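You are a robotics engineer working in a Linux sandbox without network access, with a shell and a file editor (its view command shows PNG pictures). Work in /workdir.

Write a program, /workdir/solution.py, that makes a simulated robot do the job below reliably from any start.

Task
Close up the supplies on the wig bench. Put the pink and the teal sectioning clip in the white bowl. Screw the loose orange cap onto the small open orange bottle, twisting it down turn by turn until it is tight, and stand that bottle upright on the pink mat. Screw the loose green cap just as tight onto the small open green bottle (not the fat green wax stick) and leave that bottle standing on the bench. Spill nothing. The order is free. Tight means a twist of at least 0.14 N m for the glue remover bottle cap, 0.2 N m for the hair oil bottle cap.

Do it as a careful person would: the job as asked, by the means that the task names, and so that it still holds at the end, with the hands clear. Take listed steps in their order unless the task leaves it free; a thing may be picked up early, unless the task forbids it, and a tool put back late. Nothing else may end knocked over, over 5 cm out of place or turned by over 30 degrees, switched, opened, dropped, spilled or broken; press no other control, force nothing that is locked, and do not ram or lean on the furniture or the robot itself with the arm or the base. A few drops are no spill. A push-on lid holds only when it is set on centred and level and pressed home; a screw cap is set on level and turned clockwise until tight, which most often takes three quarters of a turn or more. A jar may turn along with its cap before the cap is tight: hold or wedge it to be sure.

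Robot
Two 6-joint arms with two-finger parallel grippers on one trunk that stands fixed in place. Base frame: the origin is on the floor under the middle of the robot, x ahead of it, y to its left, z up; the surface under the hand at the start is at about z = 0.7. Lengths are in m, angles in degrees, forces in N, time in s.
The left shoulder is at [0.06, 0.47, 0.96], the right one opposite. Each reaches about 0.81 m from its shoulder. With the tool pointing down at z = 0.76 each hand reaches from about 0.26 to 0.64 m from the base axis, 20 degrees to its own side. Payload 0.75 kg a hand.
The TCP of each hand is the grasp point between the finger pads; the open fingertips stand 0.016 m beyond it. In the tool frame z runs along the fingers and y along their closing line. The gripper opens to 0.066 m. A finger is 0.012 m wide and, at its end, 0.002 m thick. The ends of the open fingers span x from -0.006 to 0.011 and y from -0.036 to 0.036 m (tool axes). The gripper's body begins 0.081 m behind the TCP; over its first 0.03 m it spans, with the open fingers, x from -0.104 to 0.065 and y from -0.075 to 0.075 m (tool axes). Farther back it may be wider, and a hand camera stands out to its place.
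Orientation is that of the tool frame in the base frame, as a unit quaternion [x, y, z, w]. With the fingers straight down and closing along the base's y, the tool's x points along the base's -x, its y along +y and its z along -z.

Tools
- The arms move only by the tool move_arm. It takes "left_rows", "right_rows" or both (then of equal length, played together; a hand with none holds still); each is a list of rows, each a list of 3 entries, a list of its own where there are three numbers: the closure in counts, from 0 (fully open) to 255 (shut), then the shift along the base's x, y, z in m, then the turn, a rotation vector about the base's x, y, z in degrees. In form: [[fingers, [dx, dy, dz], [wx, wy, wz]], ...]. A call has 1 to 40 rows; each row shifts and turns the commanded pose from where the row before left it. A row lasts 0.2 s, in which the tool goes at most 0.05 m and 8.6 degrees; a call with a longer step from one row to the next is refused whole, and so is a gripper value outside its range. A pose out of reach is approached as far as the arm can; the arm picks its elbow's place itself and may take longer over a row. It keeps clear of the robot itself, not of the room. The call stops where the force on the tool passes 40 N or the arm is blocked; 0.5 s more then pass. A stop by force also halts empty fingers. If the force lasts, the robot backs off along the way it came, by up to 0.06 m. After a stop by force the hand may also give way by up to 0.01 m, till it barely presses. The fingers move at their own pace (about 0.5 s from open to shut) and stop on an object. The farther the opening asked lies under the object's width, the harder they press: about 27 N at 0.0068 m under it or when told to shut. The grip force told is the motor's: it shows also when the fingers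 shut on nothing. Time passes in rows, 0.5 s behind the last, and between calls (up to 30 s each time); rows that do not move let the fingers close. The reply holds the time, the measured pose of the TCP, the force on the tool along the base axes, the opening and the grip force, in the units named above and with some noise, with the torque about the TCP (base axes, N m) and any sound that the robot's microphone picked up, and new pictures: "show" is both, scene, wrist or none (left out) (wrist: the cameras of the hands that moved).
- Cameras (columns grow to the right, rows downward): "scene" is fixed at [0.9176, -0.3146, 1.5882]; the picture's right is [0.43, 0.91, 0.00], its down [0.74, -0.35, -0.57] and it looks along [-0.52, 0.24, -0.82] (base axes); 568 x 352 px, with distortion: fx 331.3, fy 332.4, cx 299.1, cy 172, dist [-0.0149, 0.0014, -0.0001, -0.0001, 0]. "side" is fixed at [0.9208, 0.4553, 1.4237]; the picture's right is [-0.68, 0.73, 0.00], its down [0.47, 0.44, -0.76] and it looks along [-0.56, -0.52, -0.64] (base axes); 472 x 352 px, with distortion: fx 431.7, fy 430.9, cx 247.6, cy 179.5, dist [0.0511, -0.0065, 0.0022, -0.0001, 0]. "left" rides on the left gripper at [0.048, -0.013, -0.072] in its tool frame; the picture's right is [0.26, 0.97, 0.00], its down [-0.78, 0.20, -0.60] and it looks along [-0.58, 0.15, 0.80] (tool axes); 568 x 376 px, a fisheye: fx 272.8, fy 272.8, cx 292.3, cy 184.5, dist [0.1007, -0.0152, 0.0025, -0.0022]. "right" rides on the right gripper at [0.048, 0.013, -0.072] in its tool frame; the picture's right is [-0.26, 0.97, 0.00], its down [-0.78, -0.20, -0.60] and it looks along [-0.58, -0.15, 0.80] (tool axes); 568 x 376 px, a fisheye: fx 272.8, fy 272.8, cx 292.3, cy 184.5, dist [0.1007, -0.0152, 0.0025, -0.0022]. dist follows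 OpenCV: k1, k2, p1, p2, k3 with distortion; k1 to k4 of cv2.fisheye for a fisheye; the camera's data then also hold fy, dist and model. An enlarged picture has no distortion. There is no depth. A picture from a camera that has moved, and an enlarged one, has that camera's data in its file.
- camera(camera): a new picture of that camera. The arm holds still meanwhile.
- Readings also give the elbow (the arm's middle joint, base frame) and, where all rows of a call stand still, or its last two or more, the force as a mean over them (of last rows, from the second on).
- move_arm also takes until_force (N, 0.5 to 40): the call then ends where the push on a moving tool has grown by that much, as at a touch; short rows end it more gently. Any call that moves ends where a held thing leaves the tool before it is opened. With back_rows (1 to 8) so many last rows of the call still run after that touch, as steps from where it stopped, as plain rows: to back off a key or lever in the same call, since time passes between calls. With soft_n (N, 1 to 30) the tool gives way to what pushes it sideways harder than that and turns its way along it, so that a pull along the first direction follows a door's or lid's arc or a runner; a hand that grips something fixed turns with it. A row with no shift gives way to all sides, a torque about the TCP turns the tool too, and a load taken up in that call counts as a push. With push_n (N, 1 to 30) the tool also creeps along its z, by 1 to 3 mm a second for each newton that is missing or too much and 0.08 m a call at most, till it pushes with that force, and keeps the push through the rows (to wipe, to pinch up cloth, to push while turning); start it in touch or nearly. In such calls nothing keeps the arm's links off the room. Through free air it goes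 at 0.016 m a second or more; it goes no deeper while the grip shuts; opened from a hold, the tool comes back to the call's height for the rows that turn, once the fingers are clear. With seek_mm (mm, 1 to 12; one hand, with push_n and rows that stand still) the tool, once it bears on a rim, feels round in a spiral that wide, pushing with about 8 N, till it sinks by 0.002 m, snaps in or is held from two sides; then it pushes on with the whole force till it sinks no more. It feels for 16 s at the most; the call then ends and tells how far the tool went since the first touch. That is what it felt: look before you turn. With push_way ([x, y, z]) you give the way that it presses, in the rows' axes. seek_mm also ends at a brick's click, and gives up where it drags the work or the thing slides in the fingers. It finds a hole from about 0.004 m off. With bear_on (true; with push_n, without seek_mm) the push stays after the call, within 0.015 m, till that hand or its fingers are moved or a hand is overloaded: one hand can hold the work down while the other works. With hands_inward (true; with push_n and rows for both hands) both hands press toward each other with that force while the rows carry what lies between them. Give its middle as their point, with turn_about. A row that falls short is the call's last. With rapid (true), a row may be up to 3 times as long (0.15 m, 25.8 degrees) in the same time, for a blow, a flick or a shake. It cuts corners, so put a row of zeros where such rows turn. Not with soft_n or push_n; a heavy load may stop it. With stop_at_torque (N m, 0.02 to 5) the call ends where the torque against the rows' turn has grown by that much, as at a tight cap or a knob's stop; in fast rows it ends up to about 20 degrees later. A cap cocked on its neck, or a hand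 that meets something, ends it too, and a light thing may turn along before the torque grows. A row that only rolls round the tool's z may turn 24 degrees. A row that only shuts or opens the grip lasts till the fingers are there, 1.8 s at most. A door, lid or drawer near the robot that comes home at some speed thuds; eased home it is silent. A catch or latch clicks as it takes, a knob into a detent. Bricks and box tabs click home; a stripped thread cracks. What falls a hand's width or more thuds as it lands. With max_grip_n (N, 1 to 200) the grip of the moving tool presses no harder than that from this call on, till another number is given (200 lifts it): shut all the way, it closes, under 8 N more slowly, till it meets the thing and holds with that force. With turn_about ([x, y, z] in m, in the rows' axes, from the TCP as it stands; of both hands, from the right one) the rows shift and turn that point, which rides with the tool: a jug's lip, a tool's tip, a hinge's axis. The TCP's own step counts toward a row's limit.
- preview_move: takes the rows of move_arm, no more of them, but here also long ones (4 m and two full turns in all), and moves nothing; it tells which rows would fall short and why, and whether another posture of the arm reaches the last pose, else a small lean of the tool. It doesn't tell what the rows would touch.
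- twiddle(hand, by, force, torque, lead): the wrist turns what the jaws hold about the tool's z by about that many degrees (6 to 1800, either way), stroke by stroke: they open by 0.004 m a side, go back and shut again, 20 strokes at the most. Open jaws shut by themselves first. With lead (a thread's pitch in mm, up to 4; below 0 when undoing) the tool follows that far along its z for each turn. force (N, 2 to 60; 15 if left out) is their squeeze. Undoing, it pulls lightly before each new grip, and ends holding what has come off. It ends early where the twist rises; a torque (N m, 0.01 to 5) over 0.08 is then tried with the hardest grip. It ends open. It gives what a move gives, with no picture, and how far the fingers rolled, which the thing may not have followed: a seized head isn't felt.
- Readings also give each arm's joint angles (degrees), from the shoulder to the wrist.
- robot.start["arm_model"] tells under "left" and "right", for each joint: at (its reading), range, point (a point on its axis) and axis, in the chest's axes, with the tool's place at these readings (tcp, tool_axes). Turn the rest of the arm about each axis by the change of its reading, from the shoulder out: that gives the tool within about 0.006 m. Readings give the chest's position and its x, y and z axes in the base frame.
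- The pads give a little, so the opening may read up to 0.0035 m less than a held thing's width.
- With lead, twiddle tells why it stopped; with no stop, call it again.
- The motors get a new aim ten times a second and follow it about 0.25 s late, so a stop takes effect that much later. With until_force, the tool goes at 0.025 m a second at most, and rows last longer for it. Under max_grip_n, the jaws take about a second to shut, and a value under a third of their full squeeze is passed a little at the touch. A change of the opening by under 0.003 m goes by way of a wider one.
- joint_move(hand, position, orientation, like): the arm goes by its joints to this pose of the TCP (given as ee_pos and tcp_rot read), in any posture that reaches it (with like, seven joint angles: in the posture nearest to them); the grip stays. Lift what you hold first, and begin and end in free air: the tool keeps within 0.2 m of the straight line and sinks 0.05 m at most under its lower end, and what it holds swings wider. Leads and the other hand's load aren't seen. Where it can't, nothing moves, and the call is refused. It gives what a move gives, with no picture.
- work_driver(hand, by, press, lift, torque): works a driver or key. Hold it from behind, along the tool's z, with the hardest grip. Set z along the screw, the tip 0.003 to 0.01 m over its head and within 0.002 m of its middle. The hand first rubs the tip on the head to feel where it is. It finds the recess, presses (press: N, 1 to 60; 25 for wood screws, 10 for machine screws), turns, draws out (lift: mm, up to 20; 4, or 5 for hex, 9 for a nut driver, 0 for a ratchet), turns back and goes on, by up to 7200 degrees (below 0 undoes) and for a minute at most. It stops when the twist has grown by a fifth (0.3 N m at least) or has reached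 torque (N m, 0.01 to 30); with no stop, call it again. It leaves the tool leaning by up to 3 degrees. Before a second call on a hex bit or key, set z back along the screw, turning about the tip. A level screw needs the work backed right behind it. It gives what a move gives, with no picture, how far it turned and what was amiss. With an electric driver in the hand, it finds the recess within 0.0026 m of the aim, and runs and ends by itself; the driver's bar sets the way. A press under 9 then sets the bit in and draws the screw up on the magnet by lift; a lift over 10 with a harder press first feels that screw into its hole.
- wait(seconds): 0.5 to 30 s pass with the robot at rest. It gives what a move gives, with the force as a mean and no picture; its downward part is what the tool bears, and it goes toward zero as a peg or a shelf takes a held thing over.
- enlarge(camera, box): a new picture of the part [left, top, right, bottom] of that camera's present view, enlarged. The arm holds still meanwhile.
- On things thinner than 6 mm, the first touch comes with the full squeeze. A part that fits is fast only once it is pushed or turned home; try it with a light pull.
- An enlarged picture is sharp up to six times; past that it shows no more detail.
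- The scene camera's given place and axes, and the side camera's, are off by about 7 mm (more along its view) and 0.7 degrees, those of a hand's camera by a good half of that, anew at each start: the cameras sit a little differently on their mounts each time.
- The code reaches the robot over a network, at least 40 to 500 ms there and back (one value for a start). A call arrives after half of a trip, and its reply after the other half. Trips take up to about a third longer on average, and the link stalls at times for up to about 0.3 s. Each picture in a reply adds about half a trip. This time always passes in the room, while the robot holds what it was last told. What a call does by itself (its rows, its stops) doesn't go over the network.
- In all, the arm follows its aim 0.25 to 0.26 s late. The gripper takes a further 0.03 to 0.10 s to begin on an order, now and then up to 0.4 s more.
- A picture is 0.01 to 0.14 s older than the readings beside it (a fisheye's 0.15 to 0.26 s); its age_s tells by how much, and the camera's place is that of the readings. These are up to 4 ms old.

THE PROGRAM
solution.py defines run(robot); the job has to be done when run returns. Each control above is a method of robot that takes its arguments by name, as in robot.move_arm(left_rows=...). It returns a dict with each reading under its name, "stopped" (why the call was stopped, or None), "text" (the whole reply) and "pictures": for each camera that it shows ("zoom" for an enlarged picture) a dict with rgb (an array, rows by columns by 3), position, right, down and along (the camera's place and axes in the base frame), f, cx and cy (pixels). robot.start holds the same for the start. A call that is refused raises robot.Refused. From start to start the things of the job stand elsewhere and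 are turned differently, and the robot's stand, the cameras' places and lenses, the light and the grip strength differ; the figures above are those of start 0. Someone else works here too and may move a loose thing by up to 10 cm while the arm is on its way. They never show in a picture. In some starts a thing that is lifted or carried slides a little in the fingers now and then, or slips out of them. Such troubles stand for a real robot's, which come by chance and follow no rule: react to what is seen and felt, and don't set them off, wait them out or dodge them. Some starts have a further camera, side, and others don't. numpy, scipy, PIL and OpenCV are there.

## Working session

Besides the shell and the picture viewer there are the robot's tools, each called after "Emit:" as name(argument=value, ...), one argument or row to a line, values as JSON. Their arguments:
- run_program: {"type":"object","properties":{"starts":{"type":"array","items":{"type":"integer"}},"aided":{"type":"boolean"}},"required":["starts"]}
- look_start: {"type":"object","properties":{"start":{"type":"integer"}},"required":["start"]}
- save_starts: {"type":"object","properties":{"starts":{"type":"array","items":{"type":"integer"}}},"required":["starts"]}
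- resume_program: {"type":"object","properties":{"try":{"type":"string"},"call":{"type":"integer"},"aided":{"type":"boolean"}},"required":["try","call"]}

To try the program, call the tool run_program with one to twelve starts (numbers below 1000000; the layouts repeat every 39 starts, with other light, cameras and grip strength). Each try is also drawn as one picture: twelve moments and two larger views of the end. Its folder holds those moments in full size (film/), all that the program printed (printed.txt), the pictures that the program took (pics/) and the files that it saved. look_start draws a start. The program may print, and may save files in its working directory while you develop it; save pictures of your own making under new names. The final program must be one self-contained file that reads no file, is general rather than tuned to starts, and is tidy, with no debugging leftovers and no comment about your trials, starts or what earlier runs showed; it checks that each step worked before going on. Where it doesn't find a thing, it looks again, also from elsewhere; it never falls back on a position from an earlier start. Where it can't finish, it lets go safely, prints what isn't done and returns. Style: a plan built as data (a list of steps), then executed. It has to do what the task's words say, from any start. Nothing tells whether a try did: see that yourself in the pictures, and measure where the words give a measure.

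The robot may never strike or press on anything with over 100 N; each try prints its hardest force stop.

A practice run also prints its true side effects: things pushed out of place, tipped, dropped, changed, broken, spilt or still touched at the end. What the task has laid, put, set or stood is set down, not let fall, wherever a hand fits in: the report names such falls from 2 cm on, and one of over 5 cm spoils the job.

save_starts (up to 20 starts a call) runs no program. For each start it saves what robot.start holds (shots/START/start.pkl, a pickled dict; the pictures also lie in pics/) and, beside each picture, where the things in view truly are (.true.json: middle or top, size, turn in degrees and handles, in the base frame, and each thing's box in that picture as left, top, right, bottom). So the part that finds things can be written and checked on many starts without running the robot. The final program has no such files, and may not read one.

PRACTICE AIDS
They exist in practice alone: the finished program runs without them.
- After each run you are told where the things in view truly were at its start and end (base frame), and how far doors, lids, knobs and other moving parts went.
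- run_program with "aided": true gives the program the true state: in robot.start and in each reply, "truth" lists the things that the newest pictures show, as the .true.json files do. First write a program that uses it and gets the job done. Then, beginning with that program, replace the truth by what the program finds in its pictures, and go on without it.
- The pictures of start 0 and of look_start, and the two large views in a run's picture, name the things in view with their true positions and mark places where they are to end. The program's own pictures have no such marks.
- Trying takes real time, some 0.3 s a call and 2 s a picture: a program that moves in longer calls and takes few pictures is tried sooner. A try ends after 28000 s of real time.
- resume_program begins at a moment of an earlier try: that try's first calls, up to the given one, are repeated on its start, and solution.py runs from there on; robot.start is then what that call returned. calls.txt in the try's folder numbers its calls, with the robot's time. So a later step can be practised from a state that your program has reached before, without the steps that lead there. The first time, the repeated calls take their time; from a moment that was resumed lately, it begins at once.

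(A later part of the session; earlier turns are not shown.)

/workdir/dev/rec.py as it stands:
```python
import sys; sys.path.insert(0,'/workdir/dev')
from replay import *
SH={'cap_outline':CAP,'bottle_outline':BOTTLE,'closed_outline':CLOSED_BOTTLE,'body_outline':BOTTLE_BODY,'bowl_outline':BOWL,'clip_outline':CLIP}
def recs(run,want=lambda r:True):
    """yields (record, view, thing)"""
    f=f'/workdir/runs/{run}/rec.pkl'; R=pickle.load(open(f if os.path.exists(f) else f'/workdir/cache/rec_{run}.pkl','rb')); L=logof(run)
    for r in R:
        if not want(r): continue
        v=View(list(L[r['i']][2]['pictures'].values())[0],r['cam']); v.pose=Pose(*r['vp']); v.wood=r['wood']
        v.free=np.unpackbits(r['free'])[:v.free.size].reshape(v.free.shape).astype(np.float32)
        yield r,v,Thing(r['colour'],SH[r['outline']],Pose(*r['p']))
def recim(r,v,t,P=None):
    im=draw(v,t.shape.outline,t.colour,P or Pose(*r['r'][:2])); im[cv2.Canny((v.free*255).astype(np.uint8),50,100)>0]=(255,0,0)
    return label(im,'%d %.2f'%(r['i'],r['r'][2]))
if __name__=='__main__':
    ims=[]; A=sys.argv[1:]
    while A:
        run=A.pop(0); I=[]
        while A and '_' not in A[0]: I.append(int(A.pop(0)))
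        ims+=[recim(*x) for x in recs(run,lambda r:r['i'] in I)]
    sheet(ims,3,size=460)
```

```bash
cd /workdir; cat src/50_eyes.py src/60_planner.py
```

```text
# ---------------------------------------------------------------- looking

LEAST_MATCH = 0.2
LEAST_SUPPORT = {"cap": 0.6, "bottle": 0.5, "bowl": 0.5, "clip": 0.65}
# How far a thing may be from where it is thought to be: shifts in mm and turns in degrees.
ROUGHLY, CLOSELY, IN_HAND = (8, 8, 1.5, 0.5, 0.5, 0), (4, 4, 2.5, 0.5, 0.5, 0), (5, 5, 5, 4, 4, 0)


class Eyes:
    """Takes the pictures, and keeps the bench map and the poses of the things and the hands up to date."""

    def __init__(self, link, arms, things):
        self.link, self.arms, self.things = link, {arm.side: arm for arm in arms}, things
        self.bench, self.wood = Bench(), {}
        pictures = link.readings["pictures"]
        middle = over(np.mean([arm.pose().p for arm in arms], 0) + [0.15, 0, 0], 0)
        for arm in arms:
            view = View(pictures[arm.side])
            tool, _ = fit_outline(view, finger_outline, "dark", arm.pose(), (6, 6, 6, 0, 0, 0))
            arm.mount = tool.inverse() @ view.pose
        self.latest = {camera: self.view_of(pictures[camera], camera) for camera in ("scene", *self.arms)}
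        for camera, view in self.latest.items():
            view.wood = self.wood[camera] = self.bench.wood_tone(view, middle)
        self.map_bench(self.latest["scene"], middle)

    def view_of(self, picture, camera):
        view = View(picture, camera)
        view.wood = self.wood.get(camera, view.wood)
        if camera in self.arms:
            view.pose = self.arms[camera].pose() @ self.arms[camera].mount
        for side, arm in self.arms.items():
            for part in arm.fingers() if side == camera else arm.body():
                view.hide(part, 0 if side == camera else 0.001)
        return view

    def enlarged(self, camera, centre, half):
        size = self.latest[camera].free.shape[::-1]
        centre = np.clip(centre, 0, size)
        box = np.clip([centre - half, centre + half], 0, size).astype(int).ravel().tolist()
        return self.view_of(self.link.call("enlarge", camera=camera, box=box)["pictures"]["zoom"], camera)

    def zoom(self, camera, point, radius):
        """An enlarged picture of what lies within that radius of the point."""
        lens = copy.copy(self.latest[camera])
        if camera in self.arms:
            lens.pose = self.arms[camera].pose() @ self.arms[camera].mount
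        return self.enlarged(camera, lens.project(point), max(radius * lens.scale(point), 24))

    def map_bench(self, scene, middle):
        size = np.array(scene.free.shape[::-1])
        half = 0.22 * scene.scale(middle) * size / size[0]
        for centre in scene.project(middle) + 2 * half * lattice((-1, 0, 1), (-1, 0, 1)):
            if np.all((centre > -half / 2) & (centre < size + half / 2)):
                self.bench.add(self.enlarged("scene", centre, half + 4))

    def known(self):
        return [thing for thing in self.things if thing.pose]

    def contents(self, base):
        return [thing for thing in self.things if base and thing.base is base]

    def view(self, camera, mapping=False):
        """A new picture. That of a hand's camera also tells where the hand is."""
        view = self.latest[camera] = self.view_of(self.link.call("camera", camera=camera)["pictures"][camera], camera)
        if camera in self.arms:
            arm, bare = self.arms[camera], view.without(self.known())
            share, matched = self.bench.register(bare)
            tool = bare.pose @ arm.mount.inverse()
            if share > LEAST_MATCH:
                arm.found_at(tool)
                if mapping and arm.is_at(tool, 0.004):
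                    self.bench.extend(matched)
                    self.bench.add(bare)
            view.pose = arm.pose() @ arm.mount
        return view

    def close_look(self, camera, thing, pose):
        shape = thing.shape
        view = self.zoom(camera, pose.along(shape.height / 2).p, max(shape.radius, shape.height / 2) + 0.02)
        return view.without([arm.held for arm in self.arms.values() if arm.side == camera and arm.held not in (None, thing)])

    def confirm(self, thing, views, candidates):
        """Takes the thing to be the best of the candidates whose outline shows in a close look, if any does."""
        best = 0.0
        for score, pose in candidates:
            showing = [view for view in views if score > best and view.sees(pose(thing.shape.points)).mean() > 0.8]
            for view in sorted(showing, key=lambda view: -view.scale(pose.p))[:2]:
                look = self.close_look(view.camera, thing, pose)
                fitted, support = thing.fit(look, pose, ROUGHLY, 0.05)
                if thing.shape is CLIP:
                    support -= min(2 * thing.overflow(look, fitted), 0.3)
                if support > max(LEAST_SUPPORT[thing.shape.name], best / score):
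                    best = score * support
                    self.note(thing, fitted)
                    break
        return best > 0

    def find(self, thing, views):
        """Looks for the thing where it was, and then wherever the views show something like it."""
        if thing.base:
            return thing.shape is CAP or any(self.shows_inside(view, thing) for view in views)
        others = [other for other in self.known() if other is not thing and other.shape is not BOWL and not other.base]
        views = [view.without(others) for view in views]
        spots = lattice(np.arange(0.15, 0.82, 0.003), np.arange(-0.75, 0.6, 0.003), [BENCH])
        if thing.pose:
            if self.confirm(thing, views, [(1, thing.pose)]):
                return True
            spots = spots[apart(spots, thing.pose.p) < 0.35]
        return self.confirm(thing, views, thing.candidates(views, spots))

    def note(self, thing, pose):
        """Notes where the thing stands; it keeps its height, and what is in or on it goes along."""
        pose = upright(over(pose.p, thing.pose.p[2] - BENCH if thing.pose else 0), bearing(pose.R[:, 0]))
        for other in self.contents(thing):
            other.pose = other.pose.shifted(pose.p - thing.pose.p)
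        thing.pose, thing.home = pose, thing.home or pose

    def survey(self, things):
        """Looks for the things with every camera. Returns those that did not show."""
        views = [self.view(camera, mapping=True) for camera in self.latest]
        missing = [thing for thing in things if not self.find(thing, views)]
        for view in views:
            self.bench.learn(view, self.known())
        return missing

    def shows_inside(self, view, clip):
        """Whether the view shows the clip's colour inside its bowl."""
        disc = lattice(span(0.045, 0.003), span(0.045, 0.003), [0.04])
        pixels = view.project(clip.base.pose(disc[norm(disc[:, :2]) < 0.045]))
        return pick(view.mask(clip.colour) * view.free, pixels).mean() > 0.06

    def locate(self, view, thing, leeway):
        pose, support = thing.fit(view, thing.pose, leeway)
        if support < 0.75 * LEAST_SUPPORT[thing.shape.name]:
            raise Trouble(f"{thing} does not show where it should be")
        return pose

    def measure(self, arm, thing, leeway=CLOSELY):
        """The pose in which the hand's camera shows the thing."""
        expected, pose = thing.pose, self.locate(self.close_look(arm.side, thing, thing.pose), thing, leeway)
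        self.note(thing, pose)
        if pose.R[:, 0] @ expected.R[:, 0] < 0:
            raise Trouble(f"{thing} lies the other way round")
        return pose

    def take_height(self, arm, thing):
        """Works out how high the hand is from a thing on the bench, for a camera that sees little of the map."""
        seen = self.locate(self.close_look(arm.side, thing, thing.pose), thing, (8, 8, 6, 1.5, 1.5, 0))
        arm.found_at(upright(over(seen.p, 0), bearing(seen.R[:, 0])) @ seen.inverse() @ arm.pose())

    def load_of(self, arm):
        """How the carried thing sits in the fingers; a bottle may have slid down and swung in them."""
        thing = arm.held
        look = self.close_look(arm.side, thing, thing.pose)
        seen, best = thing.fit(look, thing.pose, IN_HAND)
        if best < 0.6 and thing.shape.name == "bottle":
            for slide, swing in lattice((0.012, 0.024), (0, -12, 12)):
                guess = thing.pose @ Pose((LABEL_TOP - slide) * UP, about_y(swing)).along(-LABEL_TOP)
                pose, support = thing.fit(look, guess, IN_HAND)
                best, seen = max((best, seen), (support - 0.15, pose), key=first)
        return arm.pose().inverse() @ seen if best > 0.9 * LEAST_SUPPORT[thing.shape.name] else arm.load

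    def cap_over(self, holder, cap):
        """The cap's pose in the frame of the bottle that this hand steadies, as that hand's camera shows them."""
        bottle = replace(holder.held, pose=holder.steadied(), shape=BOTTLE_BODY if cap.base else BOTTLE)
        view = self.zoom(holder.side, bottle.pose.along(SEATED).p, 0.04).unmasked()
        bottle = self.locate(view, bottle, (2, 2, 2, 0.7, 0.7, 0))
        view.hide(bottle(ring(NECK_RADIUS, (NECK_FOOT, BOTTLE_HEIGHT))), 0.0005)
        if cap.base:
            return bottle.inverse() @ self.locate(view, replace(cap, pose=bottle.along(SCREWED)), (0.5, 0.5, 3, 2, 2, 0))
        return bottle.inverse() @ self.locate(view, cap, (4, 4, 3, 2, 2, 0))


# ---------------------------------------------------------------- choosing holds, places and ways

def hold(contact, pad, lean, yaw=0.0, cant=0.0):
    """The tool pose, in a thing's frame, that puts this point of the pads on that point of the thing."""
    axes = about_z(yaw) @ turn([cant, 0, 0]) @ tool_axes(0, lean)
    return Pose(contact - axes @ pad, axes)


PAD_END, PAD_MIDDLE = np.array([0.003, 0, 0.01]), np.array([0.003, 0, 0.004])
HOLDS = {
    "bottle": [(abs(lean - 15) / 100, hold(0.048 * UP, PAD_MIDDLE, lean)) for lean in (0, 15, 30, 45)],
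    "cap": [(lean / 150, hold(0.009 * UP, PAD_END, lean)) for lean in (0, 12, 24, 35, 45)],
    "clip": [(15 * abs(place + 0.012) + 800 * (place + 0.012) ** 2 + abs(lean) / 100 + abs(cant) / 6,
              hold([place, 0, 0.0085 - max(place, 0) / 30 + abs(cant) / 4000], PAD_END, lean, yaw, cant))
             for place, lean, yaw, cant in lattice(np.arange(-0.028, 0.04, 0.016), span(30, 15), (0, 180), span(12, 12))]}
SIDE_HOLD = hold(STEADYING_HEIGHT * UP, [0, 0, 0.008], 80)
TWIST_HOLD = hold(0.009 * UP, [0.001, 0, 0.009], 0)
TWIST_STEP = 6
# Half the length and half the width of what a clip, and the fingers round it, cover of the bench.
CLIP_FOOT, FINGERS_FOOT = (0.055, 0.0075), (0.007, 0.013)


def gaps(points, foot):
    """How far the points lie outside a footprint round the origin."""
    return norm(np.maximum(np.abs(points[..., :2]) - foot, 0))


def dragged(track, foot):
    """How far a footprint pushes a cord whose points would else take this track past it."""
    return np.max(norm(track - track[-1]) * (gaps(track, foot) == 0), initial=0)


def hover(goal):
    """Where a thing is brought, level, before it is lowered to the goal."""
    return upright(goal.p + (0.018 + 0.0006 * tilt_of(goal.R[:, 2])) * UP, bearing(goal.R[:, 0]))


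class Room:
    """What a hand must keep clear of, and what lies low enough that it merely should."""

    def __init__(self, bench, bodies):
        self.tall = cKDTree(np.concatenate([bench.tall_points(), *(body.reshape(-1, 3) for body in bodies)]))
        self.low = cKDTree(bench.low_points())

    def crowding(self, balls, poses, least=0.002, headroom=0.008):
        """A cost for how close the balls come to anything in these poses."""
        centres = np.array([pose(balls[:, :3]) for pose in poses])
        tall, low = ((tree.query(centres, distance_upper_bound=0.1)[0] - balls[:, 3]).min(0) for tree in (self.tall, self.low))
        if tall.min() < least:
            return np.inf
        return 2 * np.sum(np.maximum(1 - tall / 0.025, 0) ** 2) + 0.5 * np.sum(np.clip(1 - low / headroom, 0, 2))


@dataclass
class Station:
    """Where a bottle stands while one hand steadies it, along the pose's x, and the other turns its cap."""
    cost: float
    pose: Pose = None
    holder: Arm = None
    twister: Arm = None

    def points(self):
        tool, hand = self.pose @ SIDE_HOLD, surfaces(hand_balls(BOTTLE.opening)).reshape(-1, 3)
        return np.r_[self.pose(BOTTLE.points), tool(hand), tool.along(-0.035)(hand)]


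class Planner:
    """Goals for a thing are lists of (cost, its pose); a round thing may be turned in any of them."""

    def __init__(self, arms, eyes):
        self.arms, self.eyes, self.bench = arms, eyes, eyes.bench

    def room(self, *ignored, station=None):
        loose = [thing for thing in self.eyes.known() if not (thing.shape is CAP and thing.base)]
        bodies = [thing.points() for thing in loose if thing not in ignored]
        bodies += [arm.body() for arm in self.arms if arm.held and arm not in ignored]
        return Room(self.bench, bodies + ([station.points()] if station else []))

    def effort(self, arm, tool, opening, room, spare=0.006):
        """The cost of bringing the open hand to this pose and away again."""
        near, high = arm.way_out(tool)
        if not (arm.reaches(tool, spare) and arm.reaches(near, spare) and arm.reaches(high)):
            return np.inf
        return arm.strain(tool) + room.crowding(hand_balls(opening), [tool, tool.along(-0.018), near, *between(near, high, 4)])

    def easiest(self, arm, thing, grasp, goals, room):
        """The goal that is easiest for this arm with this hold: (cost, pose)."""
        best = np.inf, None
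        for cost, goal in sorted(goals, key=first):
            if cost < best[0] and apart(goal.p, arm.shoulder) < 0.75:
                yaws = arm.azimuth(goal.p) + span(90, 15)
                poses = [goal] if thing.shape is CLIP else [upright(goal.p, yaw) for yaw in yaws]
                for pose in poses if tilt_of(goal.R[:, 2]) < 10 or arm.reaches(hover(goal) @ grasp, 0.006) else ():
                    best = min(best, (cost + self.effort(arm, pose @ grasp, thing.shape.opening, room), pose), key=first)
        return best

    def takings(self, arm, thing, room):
        """The ways for the arm to take the thing, as (cost, its pose, hold), the easiest first."""
        return sorted([(*self.easiest(arm, thing, grasp, [(cost, thing.pose)], room), grasp)
                       for cost, grasp in HOLDS[thing.shape.name]], key=first)

    def fetching(self, arm, thing, room):
        return self.takings(arm, thing, room)[0][0]

    def holds(self, thing):
        """The possible ways for either arm to take the thing, as (cost, arm, hold), the easiest first."""
        room = self.room(thing)
        ways = [(cost, arm, grasp) for arm in self.arms for cost, pose, grasp in self.takings(arm, thing, room) if pose]
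        if not ways:
            raise Trouble(f"neither hand can take {thing}")
        return sorted(ways, key=first)

    def draws(self, clip, cord):
        """Moves of the clip over the bench, as (cost, move, the cord's track past it), those that free it first."""
        bare, draws = self.bench.bare(), []
        hooked = cord[:, 0] < CLIP_HINGE[0]
        for angle, length, yaw in lattice(range(0, 360, 15), np.arange(0.005, 0.12, 0.015), span(60, 30)):
            move = upright(length * heading(angle), yaw)
            track = np.array([pose.inverse()(cord) for pose in between(upright(np.zeros(3)), move, 12)])
            gap = gaps(track, CLIP_FOOT)
            margin = pick(bare, self.bench.cells((clip.pose @ move)(CLIP.balls[:, :3]))).min()
            cost = 10 * length + abs(yaw) / 30 + 100 * max(0.02 - margin, 0) + 600 * max(-margin, 0)
            cost += 900 * max(0.016 - gap[-1].min(), 0) + 0.15 * np.sum(gap.min(0) == 0)
            draws.append((cost + 150 * dragged(track[:, hooked] - CLIP_HINGE, (0.005, 0.005)), move, track))
        return sorted(draws, key=first)

    def drawing(self, clip, cord):
        """The best (arm, hold, move) to draw the clip clear of the cord with."""
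        room, draws, least, best = self.room(clip), self.draws(clip, cord), np.inf, None
        holds = [(cost + 900 * max(0.012 - gaps(cord - grasp(PAD_END), (0.007, 0.009)).min(), 0), arm, grasp)
                 for cost, arm, grasp in self.holds(clip)]
        for (holding, arm, grasp), (cost, move, track) in itertools.product(sorted(holds, key=first)[:16], draws):
            end = clip.pose @ move @ grasp
            if holding + cost < least and arm.reaches(end, 0.006):
                cost += holding + 150 * dragged(track - grasp(PAD_END), FINGERS_FOOT)
                if cost < least:
                    balls = np.r_[hand_balls(CLIP.opening), placed(CLIP.balls, grasp.inverse())]
                    cost += (room.crowding(balls, traced([clip.pose @ grasp, end]))
                             + self.effort(arm, end, CLIP.opening, room)) / 2
                    least, best = min((least, best), (cost, (arm, grasp, move)), key=first)
        if not best:
            raise Trouble(f"there is no room to draw {clip} away from the cord")
        return best

    def transfer(self, thing, goals, arms, ignored=(), station=None):
        """The best (arm, pose of the thing, hold) to take it with and put it at a goal, or None."""
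        least, best = np.inf, None
        for arm in arms:
            there = self.room(thing, *ignored, station=station)
            for cost, pose, grasp in self.takings(arm, thing, self.room(thing, station=station)):
                if cost < least:
                    cost += self.easiest(arm, thing, grasp, goals, there)[0]
                    least, best = min((least, best), (cost, (arm, pose, grasp)), key=first)
        return best

    def route(self, arm, end):
        """Poses for the hand to pass on its way to that one; it keeps low if it can."""
        start, balls = arm.pose(), hand_balls(arm.read("width"))
        if arm.held:
            balls = np.r_[balls, placed(arm.held.shape.balls, arm.load)]
        ends = [Pose(pose.p, about_z(-arm.azimuth(pose.p)) @ pose.R) for pose in (start, end)]
        bends = [(0.0, between(*ends, 2)[0])] + list(itertools.product((-0.14, -0.09, -0.05, 0.05, 0.09, 0.14), between(*ends, 4)[:3]))
        room, least, best = self.room(arm, arm.held), np.inf, None
        lowest = min(start.p[2] + 0.015, BENCH + 0.2) if arm.held else min(start.p[2], end.p[2])
        caution = 50 if arm.held and arm.held.shape is BOTTLE else 20
        for rise, (aside, bend) in itertools.product((0, 0.015, 0.045, 0.075, 0.11), bends):
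            cost = 10 * rise + caution * max(lowest + rise - end.p[2], 0) + 6 * abs(aside)
            if cost < least:
                point = bend.p + aside * heading(bearing(end.p - start.p) + 90)
                poses = [start, Pose(point, about_z(arm.azimuth(point)) @ bend.R), end]
                poses = [pose.shifted(max(lowest + rise - pose.p[2], 0) * UP) for pose in poses] + [end]
                way = traced([start, *poses])[1:]
                cost += 0.3 * sum(room.crowding(balls, [pose], -0.005, 0.03) for pose in way[1:])
                if cost < least and all(arm.reaches(pose, -0.004) for pose in way):
                    least, best = cost, poses
        if not best:
            raise Trouble(f"the {arm.side} hand finds no free way")
        return best

    def spots(self, thing, clearance, station=None):
        """Goals on the bare bench with that much room round the thing, cheaper the nearer they are."""
        points = self.bench.ground[::3, ::3][self.bench.bare()[::3, ::3] > thing.shape.radius + 0.012]
        gaps = self.room(thing, *self.arms, station=station).tall.query(points + 0.02 * UP)[0]
        yaws = bearing(thing.pose.R[:, 0]) + (span(135, 45) if thing.shape is CLIP else np.zeros(1))
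        return [(8 * apart(point, thing.pose.p), upright(point, yaw))
                for point in points[gaps > thing.shape.radius + clearance] for yaw in yaws]

    def shared_spots(self, thing):
        """A few goals on the bare bench where either hand can take the thing."""
        room, goals = self.room(thing), []
        spots = [(max(apart(pose.p, arm.shoulder) for arm in self.arms), pose) for _, pose in self.spots(thing, 0.035)]
        for _, pose in sorted(spots, key=first)[:30]:
            goals.append((sum(self.fetching(arm, replace(thing, pose=pose), room) for arm in self.arms), pose))
        return goals

    def mat_spots(self, thing):
        """Goals on the mat, cheaper the nearer they are to its middle and the farther from its edge and from a cord."""
        depth, room = np.minimum(self.bench.mat(), self.bench.depth(~self.bench.corded())), self.room(thing)
        points, depth = self.bench.ground[depth > 0.026] + MAT_HEIGHT * UP, depth[depth > 0.026]
        if not len(points):
            raise Trouble("no free place shows on the mat")
        costs = 2000 * np.maximum(0.056 - depth, 0) ** 2 + 100 * apart(points, points.mean(0)) ** 2
        return [(cost + room.crowding(thing.shape.balls + [0, 0, 0.02, 0.01], [upright(point)]), upright(point))
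                for cost, point in list(zip(costs, points))[::len(points) // 150 + 1]]

    def bowl_spots(self, clip, bowl):
        """A clip is too long to lie flat in the bowl: its tip goes on the floor and its handle on the rim."""
        leaning = [Pose(np.array([-0.015, aside, 0.036]), about_y(29)) for aside in (-0.016, -0.011, 0.011, 0.016)]
        goals = [(60 * abs(pose.p[1]), upright(bowl.pose.p, yaw) @ pose) for yaw in range(0, 360, 15) for pose in leaning]
        for other in self.eyes.contents(bowl):
            lying = cKDTree(other.points())
            goals = [(cost, goal) for cost, goal in goals if lying.query(goal(CLIP.balls[:, :3]))[0].min() > 0.01]
        room = self.room(clip, bowl, *self.eyes.contents(bowl))
        return [(cost + room.crowding(CLIP.balls, [goal, hover(goal)]), goal) for cost, goal in goals]

    def stroke(self, twister, cap):
        """The rolls of the hand, about the seated cap, that make up one stroke."""
        room, rolls = self.room(twister, cap.base), span(96, TWIST_STEP)
        costs = [self.effort(twister, cap.pose @ TWIST_HOLD.rolled(roll), CAP.opening, room, 0) for roll in rolls]
        for count in (19, 13, 8):
            totals = [sum(costs[index:index + count]) for index in range(len(rolls) - count + 1)]
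            if min(totals) < np.inf:
                return rolls[np.argmin(totals):][:count]
        raise Trouble(f"the {twister.side} hand cannot turn {cap} there")

    def station(self, bottle, cap, *ignored):
        """The best station for the bottle, were the ignored things gone."""
        room, best = self.room(bottle, *ignored, *([cap] if cap.base else [])), Station(np.inf)
        points = self.bench.ground[::2, ::2][self.bench.bare()[::2, ::2] > BOTTLE_RADIUS + 0.008]
        spots = sorted([(0.0, bottle.pose.p)] + [(1 + 2 * apart(point, bottle.pose.p), point) for point in points], key=first)
        for holder, twister in itertools.permutations(self.arms):
            fetching = 0.0 if cap.base else min(self.fetching(twister, cap, self.room(cap, bottle, *ignored)), 5)
            for cost, point in spots:
                cost += fetching + (0.0 if cap.base else 40 * max(0.12 - apart(point, cap.pose.p), 0))
                if cost < best.cost and apart(point, twister.shoulder) < 0.6 and apart(point, holder.shoulder) < 0.73:
                    cost += room.crowding(BOTTLE.balls[1:], [upright(point)])
                    for pose in [upright(point, holder.azimuth(point) + yaw) for yaw in span(50, 10)]:
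                        total = cost + self.effort(holder, pose @ SIDE_HOLD, BOTTLE.opening, room)
                        if total < best.cost:
                            total += self.effort(twister, pose.along(SEATED) @ TWIST_HOLD, CAP.opening, room, 0.012)
                        if total < best.cost:
                            best = Station(total, pose, holder, twister)
        return best
```

```bash
cd /workdir; cat src/70_worker.py src/80_plan.py
```

```text
# ---------------------------------------------------------------- handling

# Where the hands look from, one after the other: the angle toward the other arm, the distance and the lean.
LOOKOUTS = [(20, 0.33, -10), (50, 0.36, -10), (35, 0.48, 0), (55, 0.3, -25), (0, 0.42, 0)]
TWIST_MARGIN = 0.07


class Worker:
    """What the robot can do with the things. Each skill checks its result and raises Trouble if it failed."""

    def __init__(self, robot, things):
        link = Link(robot)
        self.arms, self.things = [Arm(link, "left"), Arm(link, "right")], things
        self.eyes = Eyes(link, self.arms, things)
        self.planner = Planner(self.arms, self.eyes)
        self.twists = {}
        self.unseen = self.eyes.survey(things)

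    def other(self, arm):
        return self.arms[1 - self.arms.index(arm)]

    def look_round(self):
        """Finds every thing anew, from as many lookouts as that takes."""
        unseen = self.things
        for lookout in LOOKOUTS:
            for arm in self.arms:
                self.park(arm, lookout)
            unseen = self.unseen = self.eyes.survey(unseen)
            if not unseen:
                break

    def fly(self, arm, goal):
        """Takes the empty hand to a pose high over the bench."""
        other = self.other(arm)
        arm.grip(FULL_OPENING)
        if other.held or norm(other.pose().p - arm.pose().p) < 0.2:
            self.follow(arm, goal, 0.15)
        else:
            arm.swing(goal)
        arm.rest()

    def park(self, arm, lookout=LOOKOUTS[0]):
        if not arm.held and not arm.is_at(arm.lookout(*lookout), 0.03):
            self.fly(arm, arm.lookout(*lookout))

    def follow(self, arm, goal, speed):
        for pose in self.planner.route(arm, goal):
            if not arm.is_at(pose, 0.004):
                arm.glide(pose, speed)

    def approach(self, arm, thing, grasp):
        """Brings the hand to where its camera has a clear look at the thing."""
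        self.park(self.other(arm))
        self.fly(arm, arm.way_out(thing.pose @ grasp)[1])
        if sideways(grasp):
            arm.settle(arm.way_out(thing.pose @ grasp)[0].shifted(0.035 * UP), 0.004)
            self.eyes.take_height(arm, thing)
        else:
            self.eyes.bench.learn(self.eyes.view(arm.side), self.eyes.known())
        self.eyes.measure(arm, thing, ROUGHLY)

    def reach(self, arm, thing, grasp):
        """Puts the open fingers round the thing, measuring it at each stage. Returns its pose as last seen."""
        self.approach(arm, thing, grasp)
        arm.grip(thing.shape.opening)
        arm.settle(arm.way_out(thing.pose @ grasp)[0], 0.003)
        return self.centre(arm, thing, grasp, self.eyes.measure(arm, thing))

    def centre(self, arm, thing, grasp, seen):
        for _ in range(3):
            arm.settle(seen @ grasp, speed=0.03)
            seen = self.eyes.measure(arm, thing)
            if arm.is_at(seen @ grasp, 0.0025):
                break
        return seen

    def clasp(self, arm, thing):
        arm.grip(0.0)
        if not arm.grips(thing):
            raise Trouble(f"the fingers did not close on {thing}")

    def take(self, arm, thing, grasp):
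        seen = self.reach(arm, thing, grasp)
        load = arm.pose().inverse() @ seen
        self.clasp(arm, thing)
        arm.held, arm.load = thing, load.shifted([0, -load(grasp.along(0.008).p)[1], 0])

    def carry(self, arm, goals, ignored=()):
        """Carries the held thing over the easiest goal, and returns that goal."""
        room = self.planner.room(arm, arm.held, *ignored)
        _, goal = self.planner.easiest(arm, arm.held, arm.load.inverse(), goals, room)
        if not goal:
            raise Trouble(f"there is no room to put {arm.held} down")
        end = hover(goal) @ arm.load.inverse()
        if arm.held.shape.name == "bottle":
            stops = traced([arm.pose(), *self.planner.route(arm, end)], 0.09, 90)
            for stop in [tool @ arm.load for tool in stops[1:]]:
                if not arm.is_at(stop @ arm.load.inverse(), 0.004):
                    self.check_load(arm, 0.004)
                    arm.glide(stop @ arm.load.inverse(), 0.07)
        else:
            self.follow(arm, end, 0.07)
        arm.rest()
        if arm.held.shape is not CLIP:
            self.check_load(arm)
        return goal

    def check_load(self, arm, tolerance=0.0):
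        load = self.eyes.load_of(arm)
        slide = norm(load.p - arm.load.p)
        if slide > tolerance:
            arm.load, arm.held.pose = load, arm.pose() @ load
        if slide > 0.012:
            raise Trouble(f"{arm.held} has slid in the fingers")

    def lower(self, arm, goal, height=0.008, tolerance=0.002):
        """Lowers the held thing from that height till it bears on what is under the goal."""
        tool = goal @ arm.load.inverse()
        arm.settle(tool.shifted(height * UP), tolerance, 0.04)
        for _ in range(2):
            arm.glide(tool.shifted(-0.003 * UP), 0.02, free=False)

    def release(self, arm, opening):
        arm.rest()
        arm.held = None
        arm.grip(opening)

    def withdraw(self, arm):
        if arm.pose().p[2] < BENCH + TRAVEL_HEIGHT - 0.02:
            for pose, speed in zip(arm.way_out(arm.pose()), (0.05, 0.12)):
                arm.glide(pose, speed, free=False)
            arm.rest()

    def put(self, arm, goals, bowl=None):
        """Sets the held thing down at one of the goals, which may lie in a bowl, and draws the hand back."""
        thing = arm.held
        for _ in range(3):
            goal = self.carry(arm, goals, self.eyes.contents(bowl))
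            if bowl:
                before = bowl.pose.p
                self.eyes.measure(arm, bowl, ROUGHLY)
                goal = goal.shifted(bowl.pose.p - before)
            self.lower(arm, goal)
            if bowl or thing.pose.p[2] < goal.p[2] + 0.0055:
                break
            goals = [(cost, pose) for cost, pose in goals if apart(pose.p, goal.p) > 0.03] or goals
        self.release(arm, thing.shape.opening)
        thing.pose, thing.base = goal, bowl
        self.withdraw(arm)

    def bring(self, thing, goals, bowl=None):
        """Takes the thing to one of the goals; by way of a spot between the arms if neither can do it alone."""
        choice = self.planner.transfer(thing, goals, self.arms, self.eyes.contents(bowl))
        if not choice:
            middle = self.planner.shared_spots(thing)
            self.convey(thing, self.planner.transfer(thing, middle, self.arms), middle)
            choice = self.planner.transfer(thing, goals, self.arms, self.eyes.contents(bowl))
        self.convey(thing, choice, goals, bowl)

    def convey(self, thing, choice, goals, bowl=None):
        if not choice:
            raise Trouble(f"neither hand can take {thing} to its place")
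        arm, thing.pose, grasp = choice
        self.take(arm, thing, grasp)
        self.put(arm, goals, bowl)
        arm.grip(FULL_OPENING)
        if not bowl:
            self.eyes.measure(arm, thing, ROUGHLY)
        elif not self.eyes.shows_inside(self.eyes.view(arm.side), thing):
            thing.drop()
            raise Trouble(f"{thing} does not show in {bowl}")

    def untangle(self, clip):
        """Draws the clip over the bench till no cord touches it."""
        for _ in range(3):
            _, arm, grasp = self.planner.holds(clip)[0]
            self.approach(arm, clip, grasp)
            cord = clip.cord_in(self.eyes.zoom(arm.side, clip.pose.p, 0.1))
            if gaps(cord, CLIP_FOOT).min(initial=1) > 0.005 and gaps(cord, (0.035, 0.02)).min(initial=1) > 0:
                return
            arm, grasp, move = self.planner.drawing(clip, cord)
            self.take(arm, clip, grasp)
            arm.glide((clip.pose @ move).along(0.004) @ arm.load.inverse(), 0.03)
            self.let_stand(arm)
            self.withdraw(arm)

    def put_in(self, clip, bowl):
        self.untangle(clip)
        self.bring(clip, self.planner.bowl_spots(clip, bowl), bowl)

    def is_in(self, clip, bowl):
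        return clip.base is bowl

    def stand_on_mat(self, bottle):
        self.bring(bottle, self.planner.mat_spots(bottle))

    def is_on_mat(self, bottle):
        bench = self.eyes.bench
        return pick(bench.mat(), bench.cells(bottle.pose.p)) > 0

    def put_back(self, bottle):
        self.bring(bottle, self.planner.spots(replace(bottle, pose=bottle.home), 0.03))

    def is_near_home(self, bottle):
        return apart(bottle.pose.p, bottle.home.p) < 0.2

    def screw_on(self, cap, bottle, torque):
        station = self.prepare(cap, bottle)
        holder, twister = station.holder, station.twister
        bottle.pose = Pose(bottle.pose.p, station.pose.R)
        self.take(holder, bottle, SIDE_HOLD)
        holder.press(0.008)
        if not cap.base:
            self.seat(twister, holder, cap)
        self.tighten(twister, holder, cap, torque)
        self.clear_hands()

    def is_tight(self, cap, bottle, torque):
        return cap.base is bottle and self.twists.get(cap, 0) >= torque

    def prepare(self, cap, bottle):
        """Stands the bottle where both hands can work on it, with room for them and its cap in reach."""
        station = self.planner.station(bottle, cap)
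        for other in self.eyes.known():
            if other.shape.name == "bottle" and other is not bottle and not self.is_on_mat(other):
                roomier = self.planner.station(bottle, cap, other)
                if roomier.cost + 1.5 < station.cost:
                    station = roomier
                    self.bring(other, self.planner.spots(other, 0.07, station))
        if not station.pose:
            raise Trouble(f"there is no place where both hands reach {bottle}")
        if not cap.base and self.planner.fetching(station.twister, cap, self.planner.room(cap, bottle, station=station)) > 5:
            spots = self.planner.spots(cap, 0.07, station)
            self.bring(cap, [(cost, pose) for cost, pose in spots if apart(pose.p, station.twister.shoulder) < 0.58])
        if apart(station.pose.p, bottle.pose.p) > 0.002:
            self.bring(bottle, [(0.0, station.pose)])
        return station

    def seat(self, twister, holder, cap):
        """Sets the cap level on the neck of the steadied bottle."""
        bottle = holder.held
        neck = [(0.0, bottle.pose.along(BOTTLE_HEIGHT))]
        choice = self.planner.transfer(cap, neck, [twister], [bottle])
        if not choice:
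            raise Trouble(f"the {twister.side} hand cannot bring {cap} to its bottle")
        _, cap.pose, grasp = choice
        self.take(twister, cap, grasp)
        goal = self.carry(twister, neck, [bottle])
        for width in (0.003, 0.0045, 0.003, 0.006):
            mouth = Pose(holder.steadied().along(BOTTLE_HEIGHT).p, goal.R)
            for _ in range(3):
                twister.settle(mouth.along(0.016) @ twister.load.inverse(), 0.003)
                seen = self.eyes.cap_over(holder, cap)
                twister.load = twister.pose().inverse() @ Pose(holder.steadied()(seen.p), cap.pose.R)
                if norm(seen.p[:2]) < 0.004:
                    break
            self.feel_for(twister, mouth, width)
            if cap.pose.p[2] < holder.steadied().p[2] + SEATED + 0.003:
                self.release(twister, CAP.opening)
                cap.base, bottle.shape = bottle, CLOSED_BOTTLE
                return self.withdraw(twister)
        raise Trouble(f"{cap} does not sink onto the neck")

    def feel_for(self, arm, mouth, width):
        """Slides the held cap over a bottle's mouth in a zigzag, bearing on it lightly, till it sinks onto the neck."""
        tool, (outward, aside) = mouth @ arm.load.inverse(), heading(arm.azimuth(mouth.p) + np.array([0, 90]))
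        arm.glide(tool.shifted(0.003 * UP - 0.006 * outward), 0.03)
        push, lags, ahead = 0.006, [0.001, 0.001], -0.006
        for side in (1, -1) * 9:
            swing = width + np.clip(lags[-2], 0, 0.003)
            arm.glide(tool.shifted(ahead * outward + side * swing * aside - push * UP), 0.008, free=False)
            offset = arm.held.pose.p - mouth.p
            if offset[2] < -0.0045:
                return arm.glide(arm.pose().shifted((-0.015 - offset[2]) * UP), 0.015, free=False)
            lags.append(swing - side * offset @ aside)
            if sum(lags[-2:]) < 0.002 and push < 0.013:
                push += 0.002
            elif ahead < 0.0045:
                ahead += 0.001
            else:
                return

    def tighten(self, twister, holder, cap, torque):
        """Turns the cap clockwise, stroke by stroke, till the twist is well over that torque."""
        cap.pose = upright(holder.steadied().along(SEATED).p, bearing(holder.pose().R[:, 2]))
        rolls = self.planner.stroke(twister, cap)
        grasp = TWIST_HOLD.rolled(rolls[0])
        seen = self.reach(twister, cap, grasp)
        friction, twist = np.mean([twister.twist(3) for _ in range(9)][1:]), 0.0
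        for _ in range(int(720 / (rolls[-1] - rolls[0]))):
            seen = self.centre(twister, cap, grasp, seen)
            self.clasp(twister, cap)
            twister.press(0.012)
            readings = []
            while len(readings) < len(rolls) - 1 and twist < torque + TWIST_MARGIN:
                readings.append(twister.twist(TWIST_STEP) - friction)
                twist = max(twist, np.sum(readings[-3:]) / 3)
            self.release(twister, CAP.opening)
            if twist >= torque + TWIST_MARGIN or np.mean(readings) >= torque:
                break
        self.withdraw(twister)
        seen = self.eyes.cap_over(holder, cap)
        if twist < torque or seen.p[2] > SEATED + 0.001 or tilt_of(seen.R[:, 2]) > 6:
            raise Trouble(f"{cap} is not down tight (twist {twist:.2f} N m, rim {1000 * seen.p[2]:.0f} mm high)")
        self.twists[cap] = twist

    def let_stand(self, arm):
        """Makes sure that the held thing stands on what is right under it, and opens the fingers."""
        thing = arm.held
        standing = upright(over(thing.pose.p, 0), bearing(thing.pose.R[:, 0]))
        arm.glide(standing.shifted(-0.002 * UP) @ arm.load.inverse(), 0.02, free=False)
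        arm.held, thing.pose = None, standing
        arm.grip(thing.shape.opening)

    def let_go(self, arm):
        """Sets down whatever the hand still holds, and draws it back."""
        thing = arm.held
        if thing and not arm.grips(thing):
            arm.held = None
            thing.drop()
        elif thing and (sideways(arm.pose()) or thing.shape is CLIP and thing.pose.p[2] < BENCH + 0.008):
            self.let_stand(arm)
        elif thing:
            self.put(arm, self.planner.spots(thing, 0.02))
        arm.grip(max(arm.opening, min(arm.read("width") + 0.02, FULL_OPENING)))
        self.withdraw(arm)

    def clear_hands(self):
        """Lets go with both hands and parks them, one that steadies a bottle last."""
        for arm in sorted(self.arms, key=lambda arm: sideways(arm.pose())):
            self.let_go(arm)
            self.park(arm)

    def start_over(self):
        for _ in range(3):
            try:
                self.clear_hands()
                return self.look_round()
            except Trouble as trouble:
                print(f"While letting go: {trouble}.")


# ---------------------------------------------------------------- the plan

@dataclass
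class Step:
    text: str
    action: Callable
    check: Callable
    arguments: tuple
    tries: int = 6

    def unseen(self, worker):
        return [thing for thing in worker.unseen if thing in self.arguments]

    def is_done(self, worker):
        return not self.unseen(worker) and self.check(worker, *self.arguments)

    def attempt(self, worker):
        self.tries -= 1
        if self.unseen(worker):
            self.tries -= 2
            raise Trouble(f"{self.unseen(worker)[0]} is not to be seen")
        self.action(worker, *self.arguments)


def make_plan():
    """The things of the job, in the order in which they are looked for, and its steps."""
    bowl, teal, pink = Thing("white", BOWL), Thing("teal", CLIP), Thing("pink", CLIP)
    orange, green = Thing("orange", BOTTLE), Thing("green", BOTTLE)
    orange_cap, green_cap = Thing("orange", CAP), Thing("green", CAP)
    return [bowl, orange, green, orange_cap, green_cap, teal, pink], [
        Step("put the pink clip in the bowl", Worker.put_in, Worker.is_in, (pink, bowl)),
        Step("put the teal clip in the bowl", Worker.put_in, Worker.is_in, (teal, bowl)),
        Step("screw the orange cap tight", Worker.screw_on, Worker.is_tight, (orange_cap, orange, 0.14)),
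        Step("stand the orange bottle on the mat", Worker.stand_on_mat, Worker.is_on_mat, (orange,)),
        Step("screw the green cap tight", Worker.screw_on, Worker.is_tight, (green_cap, green, 0.2)),
        Step("leave the green bottle standing near its place", Worker.put_back, Worker.is_near_home, (green,)),
    ]


def run(robot):
    things, plan = make_plan()
    worker = Worker(robot, things)

    def pending():
        return [step for step in plan if step.tries > 0 and not step.is_done(worker)]

    worker.start_over()
    while pending():
        try:
            while pending():
                step = pending()[0]
                step.attempt(worker)
        except Trouble as trouble:
            print(f"Trying to {step.text}: {trouble}.")
        worker.start_over()
    for step in plan:
        print(f"{'Done' if step.is_done(worker) else 'NOT DONE'}: {step.text}.")
    for cap, twist in worker.twists.items():
        print(f"Twist measured on {cap}: {twist:.2f} N m.")
```

```bash
cd /workdir; cat /tmp/t8.py; echo ------; cat /tmp/t4.py; cat dev/ed.py; cat dev/v.sh; cat dev/wrap.py | head -80; nproc; free -g
```

```text
import sys,time; sys.path.insert(0,'/workdir/dev')
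from rec import *
W,v,c=pickle.load(open('/tmp/W63.pkl','rb')); clip=W.things[5]; P=W.planner; room=P.room(clip); bare=P.bench.bare()
D=P.draws(clip,c); O=[]
for h,arm,g in P.holds(clip):
    print('%.1f'%h,fmt(g),g.R[1,2].round(1),end='; ')
    for cost,move,track in D:
        end=clip.pose@move@g; gap=gaps(track[-1],CLIP_FOOT).min()
        if gap>0.0 and arm.reaches(end,.002):
            O.append((cost+150*dragged(track-g(PAD_END),FINGERS_FOOT),cost,h,g(PAD_END)[0],gap,pick(bare,P.bench.cells((clip.pose@move)(CLIP.balls[:,:3]))).min(),P.effort(arm,end,CLIP.opening,room,.002),fmt(move)))
print()
for o in sorted(O,key=first)[:8]: print(*map(fmt,o))
------
import sys,time; sys.path.insert(0,'/workdir/dev')
from rec import *
ims=[]
for run in '026_start1 027_start46 027_start64 63'.split():
    if run=='63': W,v,c=pickle.load(open('/tmp/W63.pkl','rb')); clip=W.things[5]
    else:
        O=replay(run,45,0); W=O['Worker']; clip=W.things[5]
        r,v,t=next(recs(run,lambda r:r['colour']=='teal' and r['leeway'][0]==8 and r['vp'][0][2]<.98))
        clip.pose=Pose(*r['r'][:2]); c=clip.cord_in(v)
    im=v.rgb.copy(); clip.pose=upright(over(clip.pose.p,0),bearing(clip.pose.R[:,0]))
    t0=time.time()
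    try: arm,g,mv=W.planner.drawing(clip,c)
    except Trouble as e: print(run,e); continue
    print(run,arm.side,g(PAD_END),fmt(mv),'%.1fs'%(time.time()-t0))
    for u in v.project(clip.pose(c)): cv2.circle(im,tuple(np.round(u).astype(int)),2,(255,0,0),-1)
    a=clip.pose(g(PAD_END)); cv2.arrowedLine(im,tuple(v.project(a).astype(int)),tuple(v.project((clip.pose@mv)(g(PAD_END))).astype(int)),(255,255,0),4)
    cv2.polylines(im,[cv2.convexHull(v.project((clip.pose@mv)(CLIP.points)).astype(np.int32))],True,(0,0,255),2)
    ims.append(im)
sheet(ims,4,size=340)
import glob
def sub(old,new,count=1):
    fs=[f for f in sorted(glob.glob('/workdir/src/*.py'))+['/workdir/dev/wrap.py','/workdir/dev/spies.py'] if old in open(f).read()]
    assert len(fs)==1,(fs,old[:80])
    s=open(fs[0]).read(); assert count==0 or s.count(old)==count,(s.count(old),old[:80])
    open(fs[0],'w').write(s.replace(old,new))
def block(start,end,new):
    fs=[f for f in sorted(glob.glob('/workdir/src/*.py')) if start in open(f).read()]
    assert len(fs)==1,(fs,start)
    s=open(fs[0]).read(); assert s.count(start)==1,start
    a=s.index(start); b=s.index(end,a+1) if end else len(s)
    open(fs[0],'w').write(s[:a]+new+s[b:])
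#!/bin/bash
# short overview
grep -E "XX|feel|!!|drawing|> bring|station" /workdir/runs/$1/trace.txt | awk -v a=${2:-0} -v b=${3:-99999} '$1>=a && $1<=b' | sed 's/  */ /g; s/\] w .*/]/; s/, /,/g' | cut -c1-${4:-190}


# ======== dev logging
import pickle as _pk, time as _time, traceback as _tb
np.set_printoptions(precision=3, suppress=True, linewidth=200)
LOG=[]; T={}; OBJ={}; _F=[None]; _D=[0]
TN={'white bowl':'tint bowl','pink clip':'pink clip jaw','teal clip':'teal clip jaw','orange bottle':'glue remover bottle','green bottle':'hair oil bottle','orange cap':'glue remover bottle cap','green cap':'hair oil bottle cap'}
def out(*a): _F[0] and print('%d'%(len(LOG)-1),' '*_D[0],*a,file=_F[0],flush=True)
def fmt(x):
    if isinstance(x,Pose):
        z=x.R[:,2]
        if z[2]>.5: return '(%.4f %.4f %.4f y%.0f t%.0f)'%(*x.p,bearing(x.R[:,0]),tilt_of(z))
        return '(%.4f %.4f %.4f y%.0f l%.0f)'%(*x.p,wrap(bearing(x.R[:,1])-90),-np.degrees(np.arcsin(x.R[2,0])))
    if isinstance(x,Arm): return x.side
    if isinstance(x,Thing): return str(x)[4:]
    if isinstance(x,(float,np.floating)): return '%.3g'%x
    if isinstance(x,(list,tuple)): return '['+' '.join(map(fmt,x))+']' if len(x)<6 else '[%d]'%len(x)
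    if isinstance(x,np.ndarray): return str(x) if x.size<7 else '<%d>'%len(x)
    if x is None or isinstance(x,(str,int,bool,np.bool_)): return str(x)
    return '_'
def note(d):
    for t in d.get('truth') or []:
        n=t['name']; o=T.get(n); T[n]=t
def tr(th):
    t=T.get(TN[str(th)[4:]]); return 'true %s y%s t%s'%(t['centre'],t.get('yaw'),t.get('tilt')) if t else ''
_call=Link.call
def _lc(s,name,**k):
    d=_call(s,name,**k); LOG.append((name,k,d)); note(d)
    e=' | '.join(l[:200] for l in d['text'].split('\n') if not l.startswith(('left_','right_','chest','truth','clock','stops so far')) and 'allow a turn' not in l)
    if name not in('camera','enlarge') and (e or d['stopped']): out('!!',name,d['stopped'],e)
    return d
Link.call=_lc
def spy(cls,name,nest=False,tail=None):
    f=getattr(cls,name,None)
    if f is None: return
    def g(s,*a,**k):
        OBJ[cls.__name__]=s; t0=_time.process_time()
        if nest: out('>',name,*map(fmt,a)); _D[0]+=1
        try: r=f(s,*a,**k)
        except Trouble as e:
            if not hasattr(e,'told'): e.told=1; out('XX',name,*map(fmt,a),e)
            raise
        finally: _D[0]-=nest
        dt=_time.process_time()-t0
        if not nest: out(name,*[fmt(x) for x in a if fmt(x)!='_'],'->',fmt(r),tail(s,*a) if tail else '','%.0fs'%dt if dt>2 else '')
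        return r
    setattr(cls,name,g)
_reg=Bench.register
def _rg(s,v): r=_reg(s,v); OBJ['share']=r[0]; return r
Bench.register=_rg
spy(Eyes,'view',tail=lambda s,c,*a: '%.2f %s %s'%(OBJ['share'],OBJ.pop('innov',''),'') if c!='scene' else '')
_fa=Arm.found_at
def _f_(s,p): a=s.pose().change_to(p); _fa(s,p); OBJ['innov']='%s > %s'%(a.round(1),s.pose().change_to(p).round(1))
Arm.found_at=_f_
spy(Thing,'fit',tail=lambda s,v,*a: '%s %s '%(v.camera,fmt(s))+tr(s)); spy(Thing,'cord_in'); spy(Thing,'candidates')
spy(Arm,'settle',tail=lambda s,g,*a: '%s e%s %.1f'%(s.side,((s.pose().p-g.p)*1e3).round(1),norm(turn_of(s.pose().R@g.R.T))))
spy(Arm,'grip',tail=lambda s,*a: '%s w%s f%s'%(s.side,s.read('width'),s.read('gripper_force')))
exec(open('/workdir/dev/spies.py').read())
VIEWS={}
_vo=Eyes.view_of
def _v(s,p,c): v=_vo(s,p,c); VIEWS[len(LOG)-1]=v if OBJ.get('keep') else None; return v
Eyes.view_of=_v
_run=run
def run(robot,path='trace.txt'):
    LOG.clear(); T.clear(); VIEWS.clear(); LOG.append(('start',{},robot.start)); note(robot.start); _F[0]=open(path,'w'); _D[0]=0
    try: _run(robot)
    except Exception:
        out(_tb.format_exc()); raise
    finally:
        if path=='trace.txt': _pk.dump(LOG,open('log.pkl','wb')); _pk.dump(REC,open('rec.pkl','wb'))
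2
               total        used        free      shared  buff/cache   available
Mem:               3           0           2           0           0           3
Swap:              0           0           0
```

```bash
cd /workdir; python /tmp/t8.py; python /tmp/t4.py
```

```text
3.1 (-0.0196 0.0000 0.0157 y-180 l-30) -0.0; 3.3 (-0.0356 0.0000 0.0157 y-180 l-30) -0.0; 3.7 (-0.0335 0.0000 0.0174 y-180 l-15) -0.0; 3.8 (-0.0196 -0.0015 0.0185 y-180 l-29) 0.2; 4.1 (0.0095 -0.0018 0.0201 y0 l-15) 0.2; 4.2 (-0.0356 -0.0015 0.0185 y-180 l-29) 0.2; 4.4 (-0.0304 0.0000 0.0187 y0 l30) 0.0; 4.5 (-0.0356 0.0015 0.0185 y-180 l-29) -0.2; 4.8 (-0.0335 -0.0018 0.0202 y-180 l-15) 0.2; 5.1 (-0.0304 -0.0021 0.0214 y0 l29) 0.2; 5.2 (-0.0196 0.0015 0.0185 y-180 l-29) -0.2; 5.3 (-0.0335 0.0018 0.0202 y-180 l-15) -0.2; 5.4 (-0.0144 -0.0021 0.0214 y0 l29) 0.2; 5.7 (0.0116 -0.0015 0.0184 y0 l-29) 0.2; 5.9 (-0.0277 0.0000 0.0189 y0 l15) 0.0; 6.1 (-0.0277 -0.0022 0.0217 y0 l15) 0.2; 6.1 (0.0230 -0.0021 0.0206 y0 l0) 0.2; 6.2 (-0.0304 0.0021 0.0214 y0 l29) -0.2; 6.4 (-0.0036 0.0015 0.0184 y-180 l-29) -0.2; 6.5 (-0.0044 -0.0015 0.0185 y0 l-29) 0.2; 6.5 (-0.0144 0.0021 0.0214 y0 l29) -0.2; 6.5 (0.0276 -0.0015 0.0178 y0 l-29) 0.2; 7.0 (0.0064 -0.0021 0.0213 y-180 l29) 0.2; 7.4 (0.0255 -0.0018 0.0195 y0 l-15) 0.2; 7.5 (0.0224 -0.0021 0.0208 y-180 l29) 0.2; 7.5 (0.0415 -0.0018 0.0190 y0 l-15) 0.2; 7.8 (0.0436 -0.0015 0.0173 y0 l-29) 0.2; 8.0 (-0.0065 -0.0018 0.0202 y0 l-15) 0.2; 8.7 (0.0384 -0.0021 0.0202 y-180 l29) 0.2; 
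2.66 2.66 3.8 -0.012 0.0265 0.0189 inf (0.0460 -0.0460 0.0000 y-30 t0)
2.66 2.66 4.09 0.004 0.0265 0.0189 inf (0.0460 -0.0460 0.0000 y-30 t0)
2.66 2.66 5.37 -0.012 0.0265 0.0189 inf (0.0460 -0.0460 0.0000 y-30 t0)
2.66 2.66 5.72 0.004 0.0265 0.0189 inf (0.0460 -0.0460 0.0000 y-30 t0)
2.66 2.66 6.09 0.02 0.0265 0.0189 inf (0.0460 -0.0460 0.0000 y-30 t0)
2.66 2.66 6.45 -0.012 0.0265 0.0189 inf (0.0460 -0.0460 0.0000 y-30 t0)
2.66 2.66 6.48 0.02 0.0265 0.0189 inf (0.0460 -0.0460 0.0000 y-30 t0)
2.66 2.66 7.01 0.004 0.0265 0.0189 inf (0.0460 -0.0460 0.0000 y-30 t0)
026_start1 right [-0.012  0.     0.009] (-0.0433 -0.0250 0.0000 y0 t0) 1.0s
027_start46 right [0.036 0.    0.01 ] (-0.0000 -0.0350 0.0000 y0 t0) 1.1s
diverged at 38 move_arm enlarge
027_start64 right [0.02  0.    0.008] (0.0563 -0.0325 0.0000 y0 t0) 3.5s
63 right [-0.012  0.     0.011] (-0.0050 0.0000 0.0000 y0 t0) 10.7s
```

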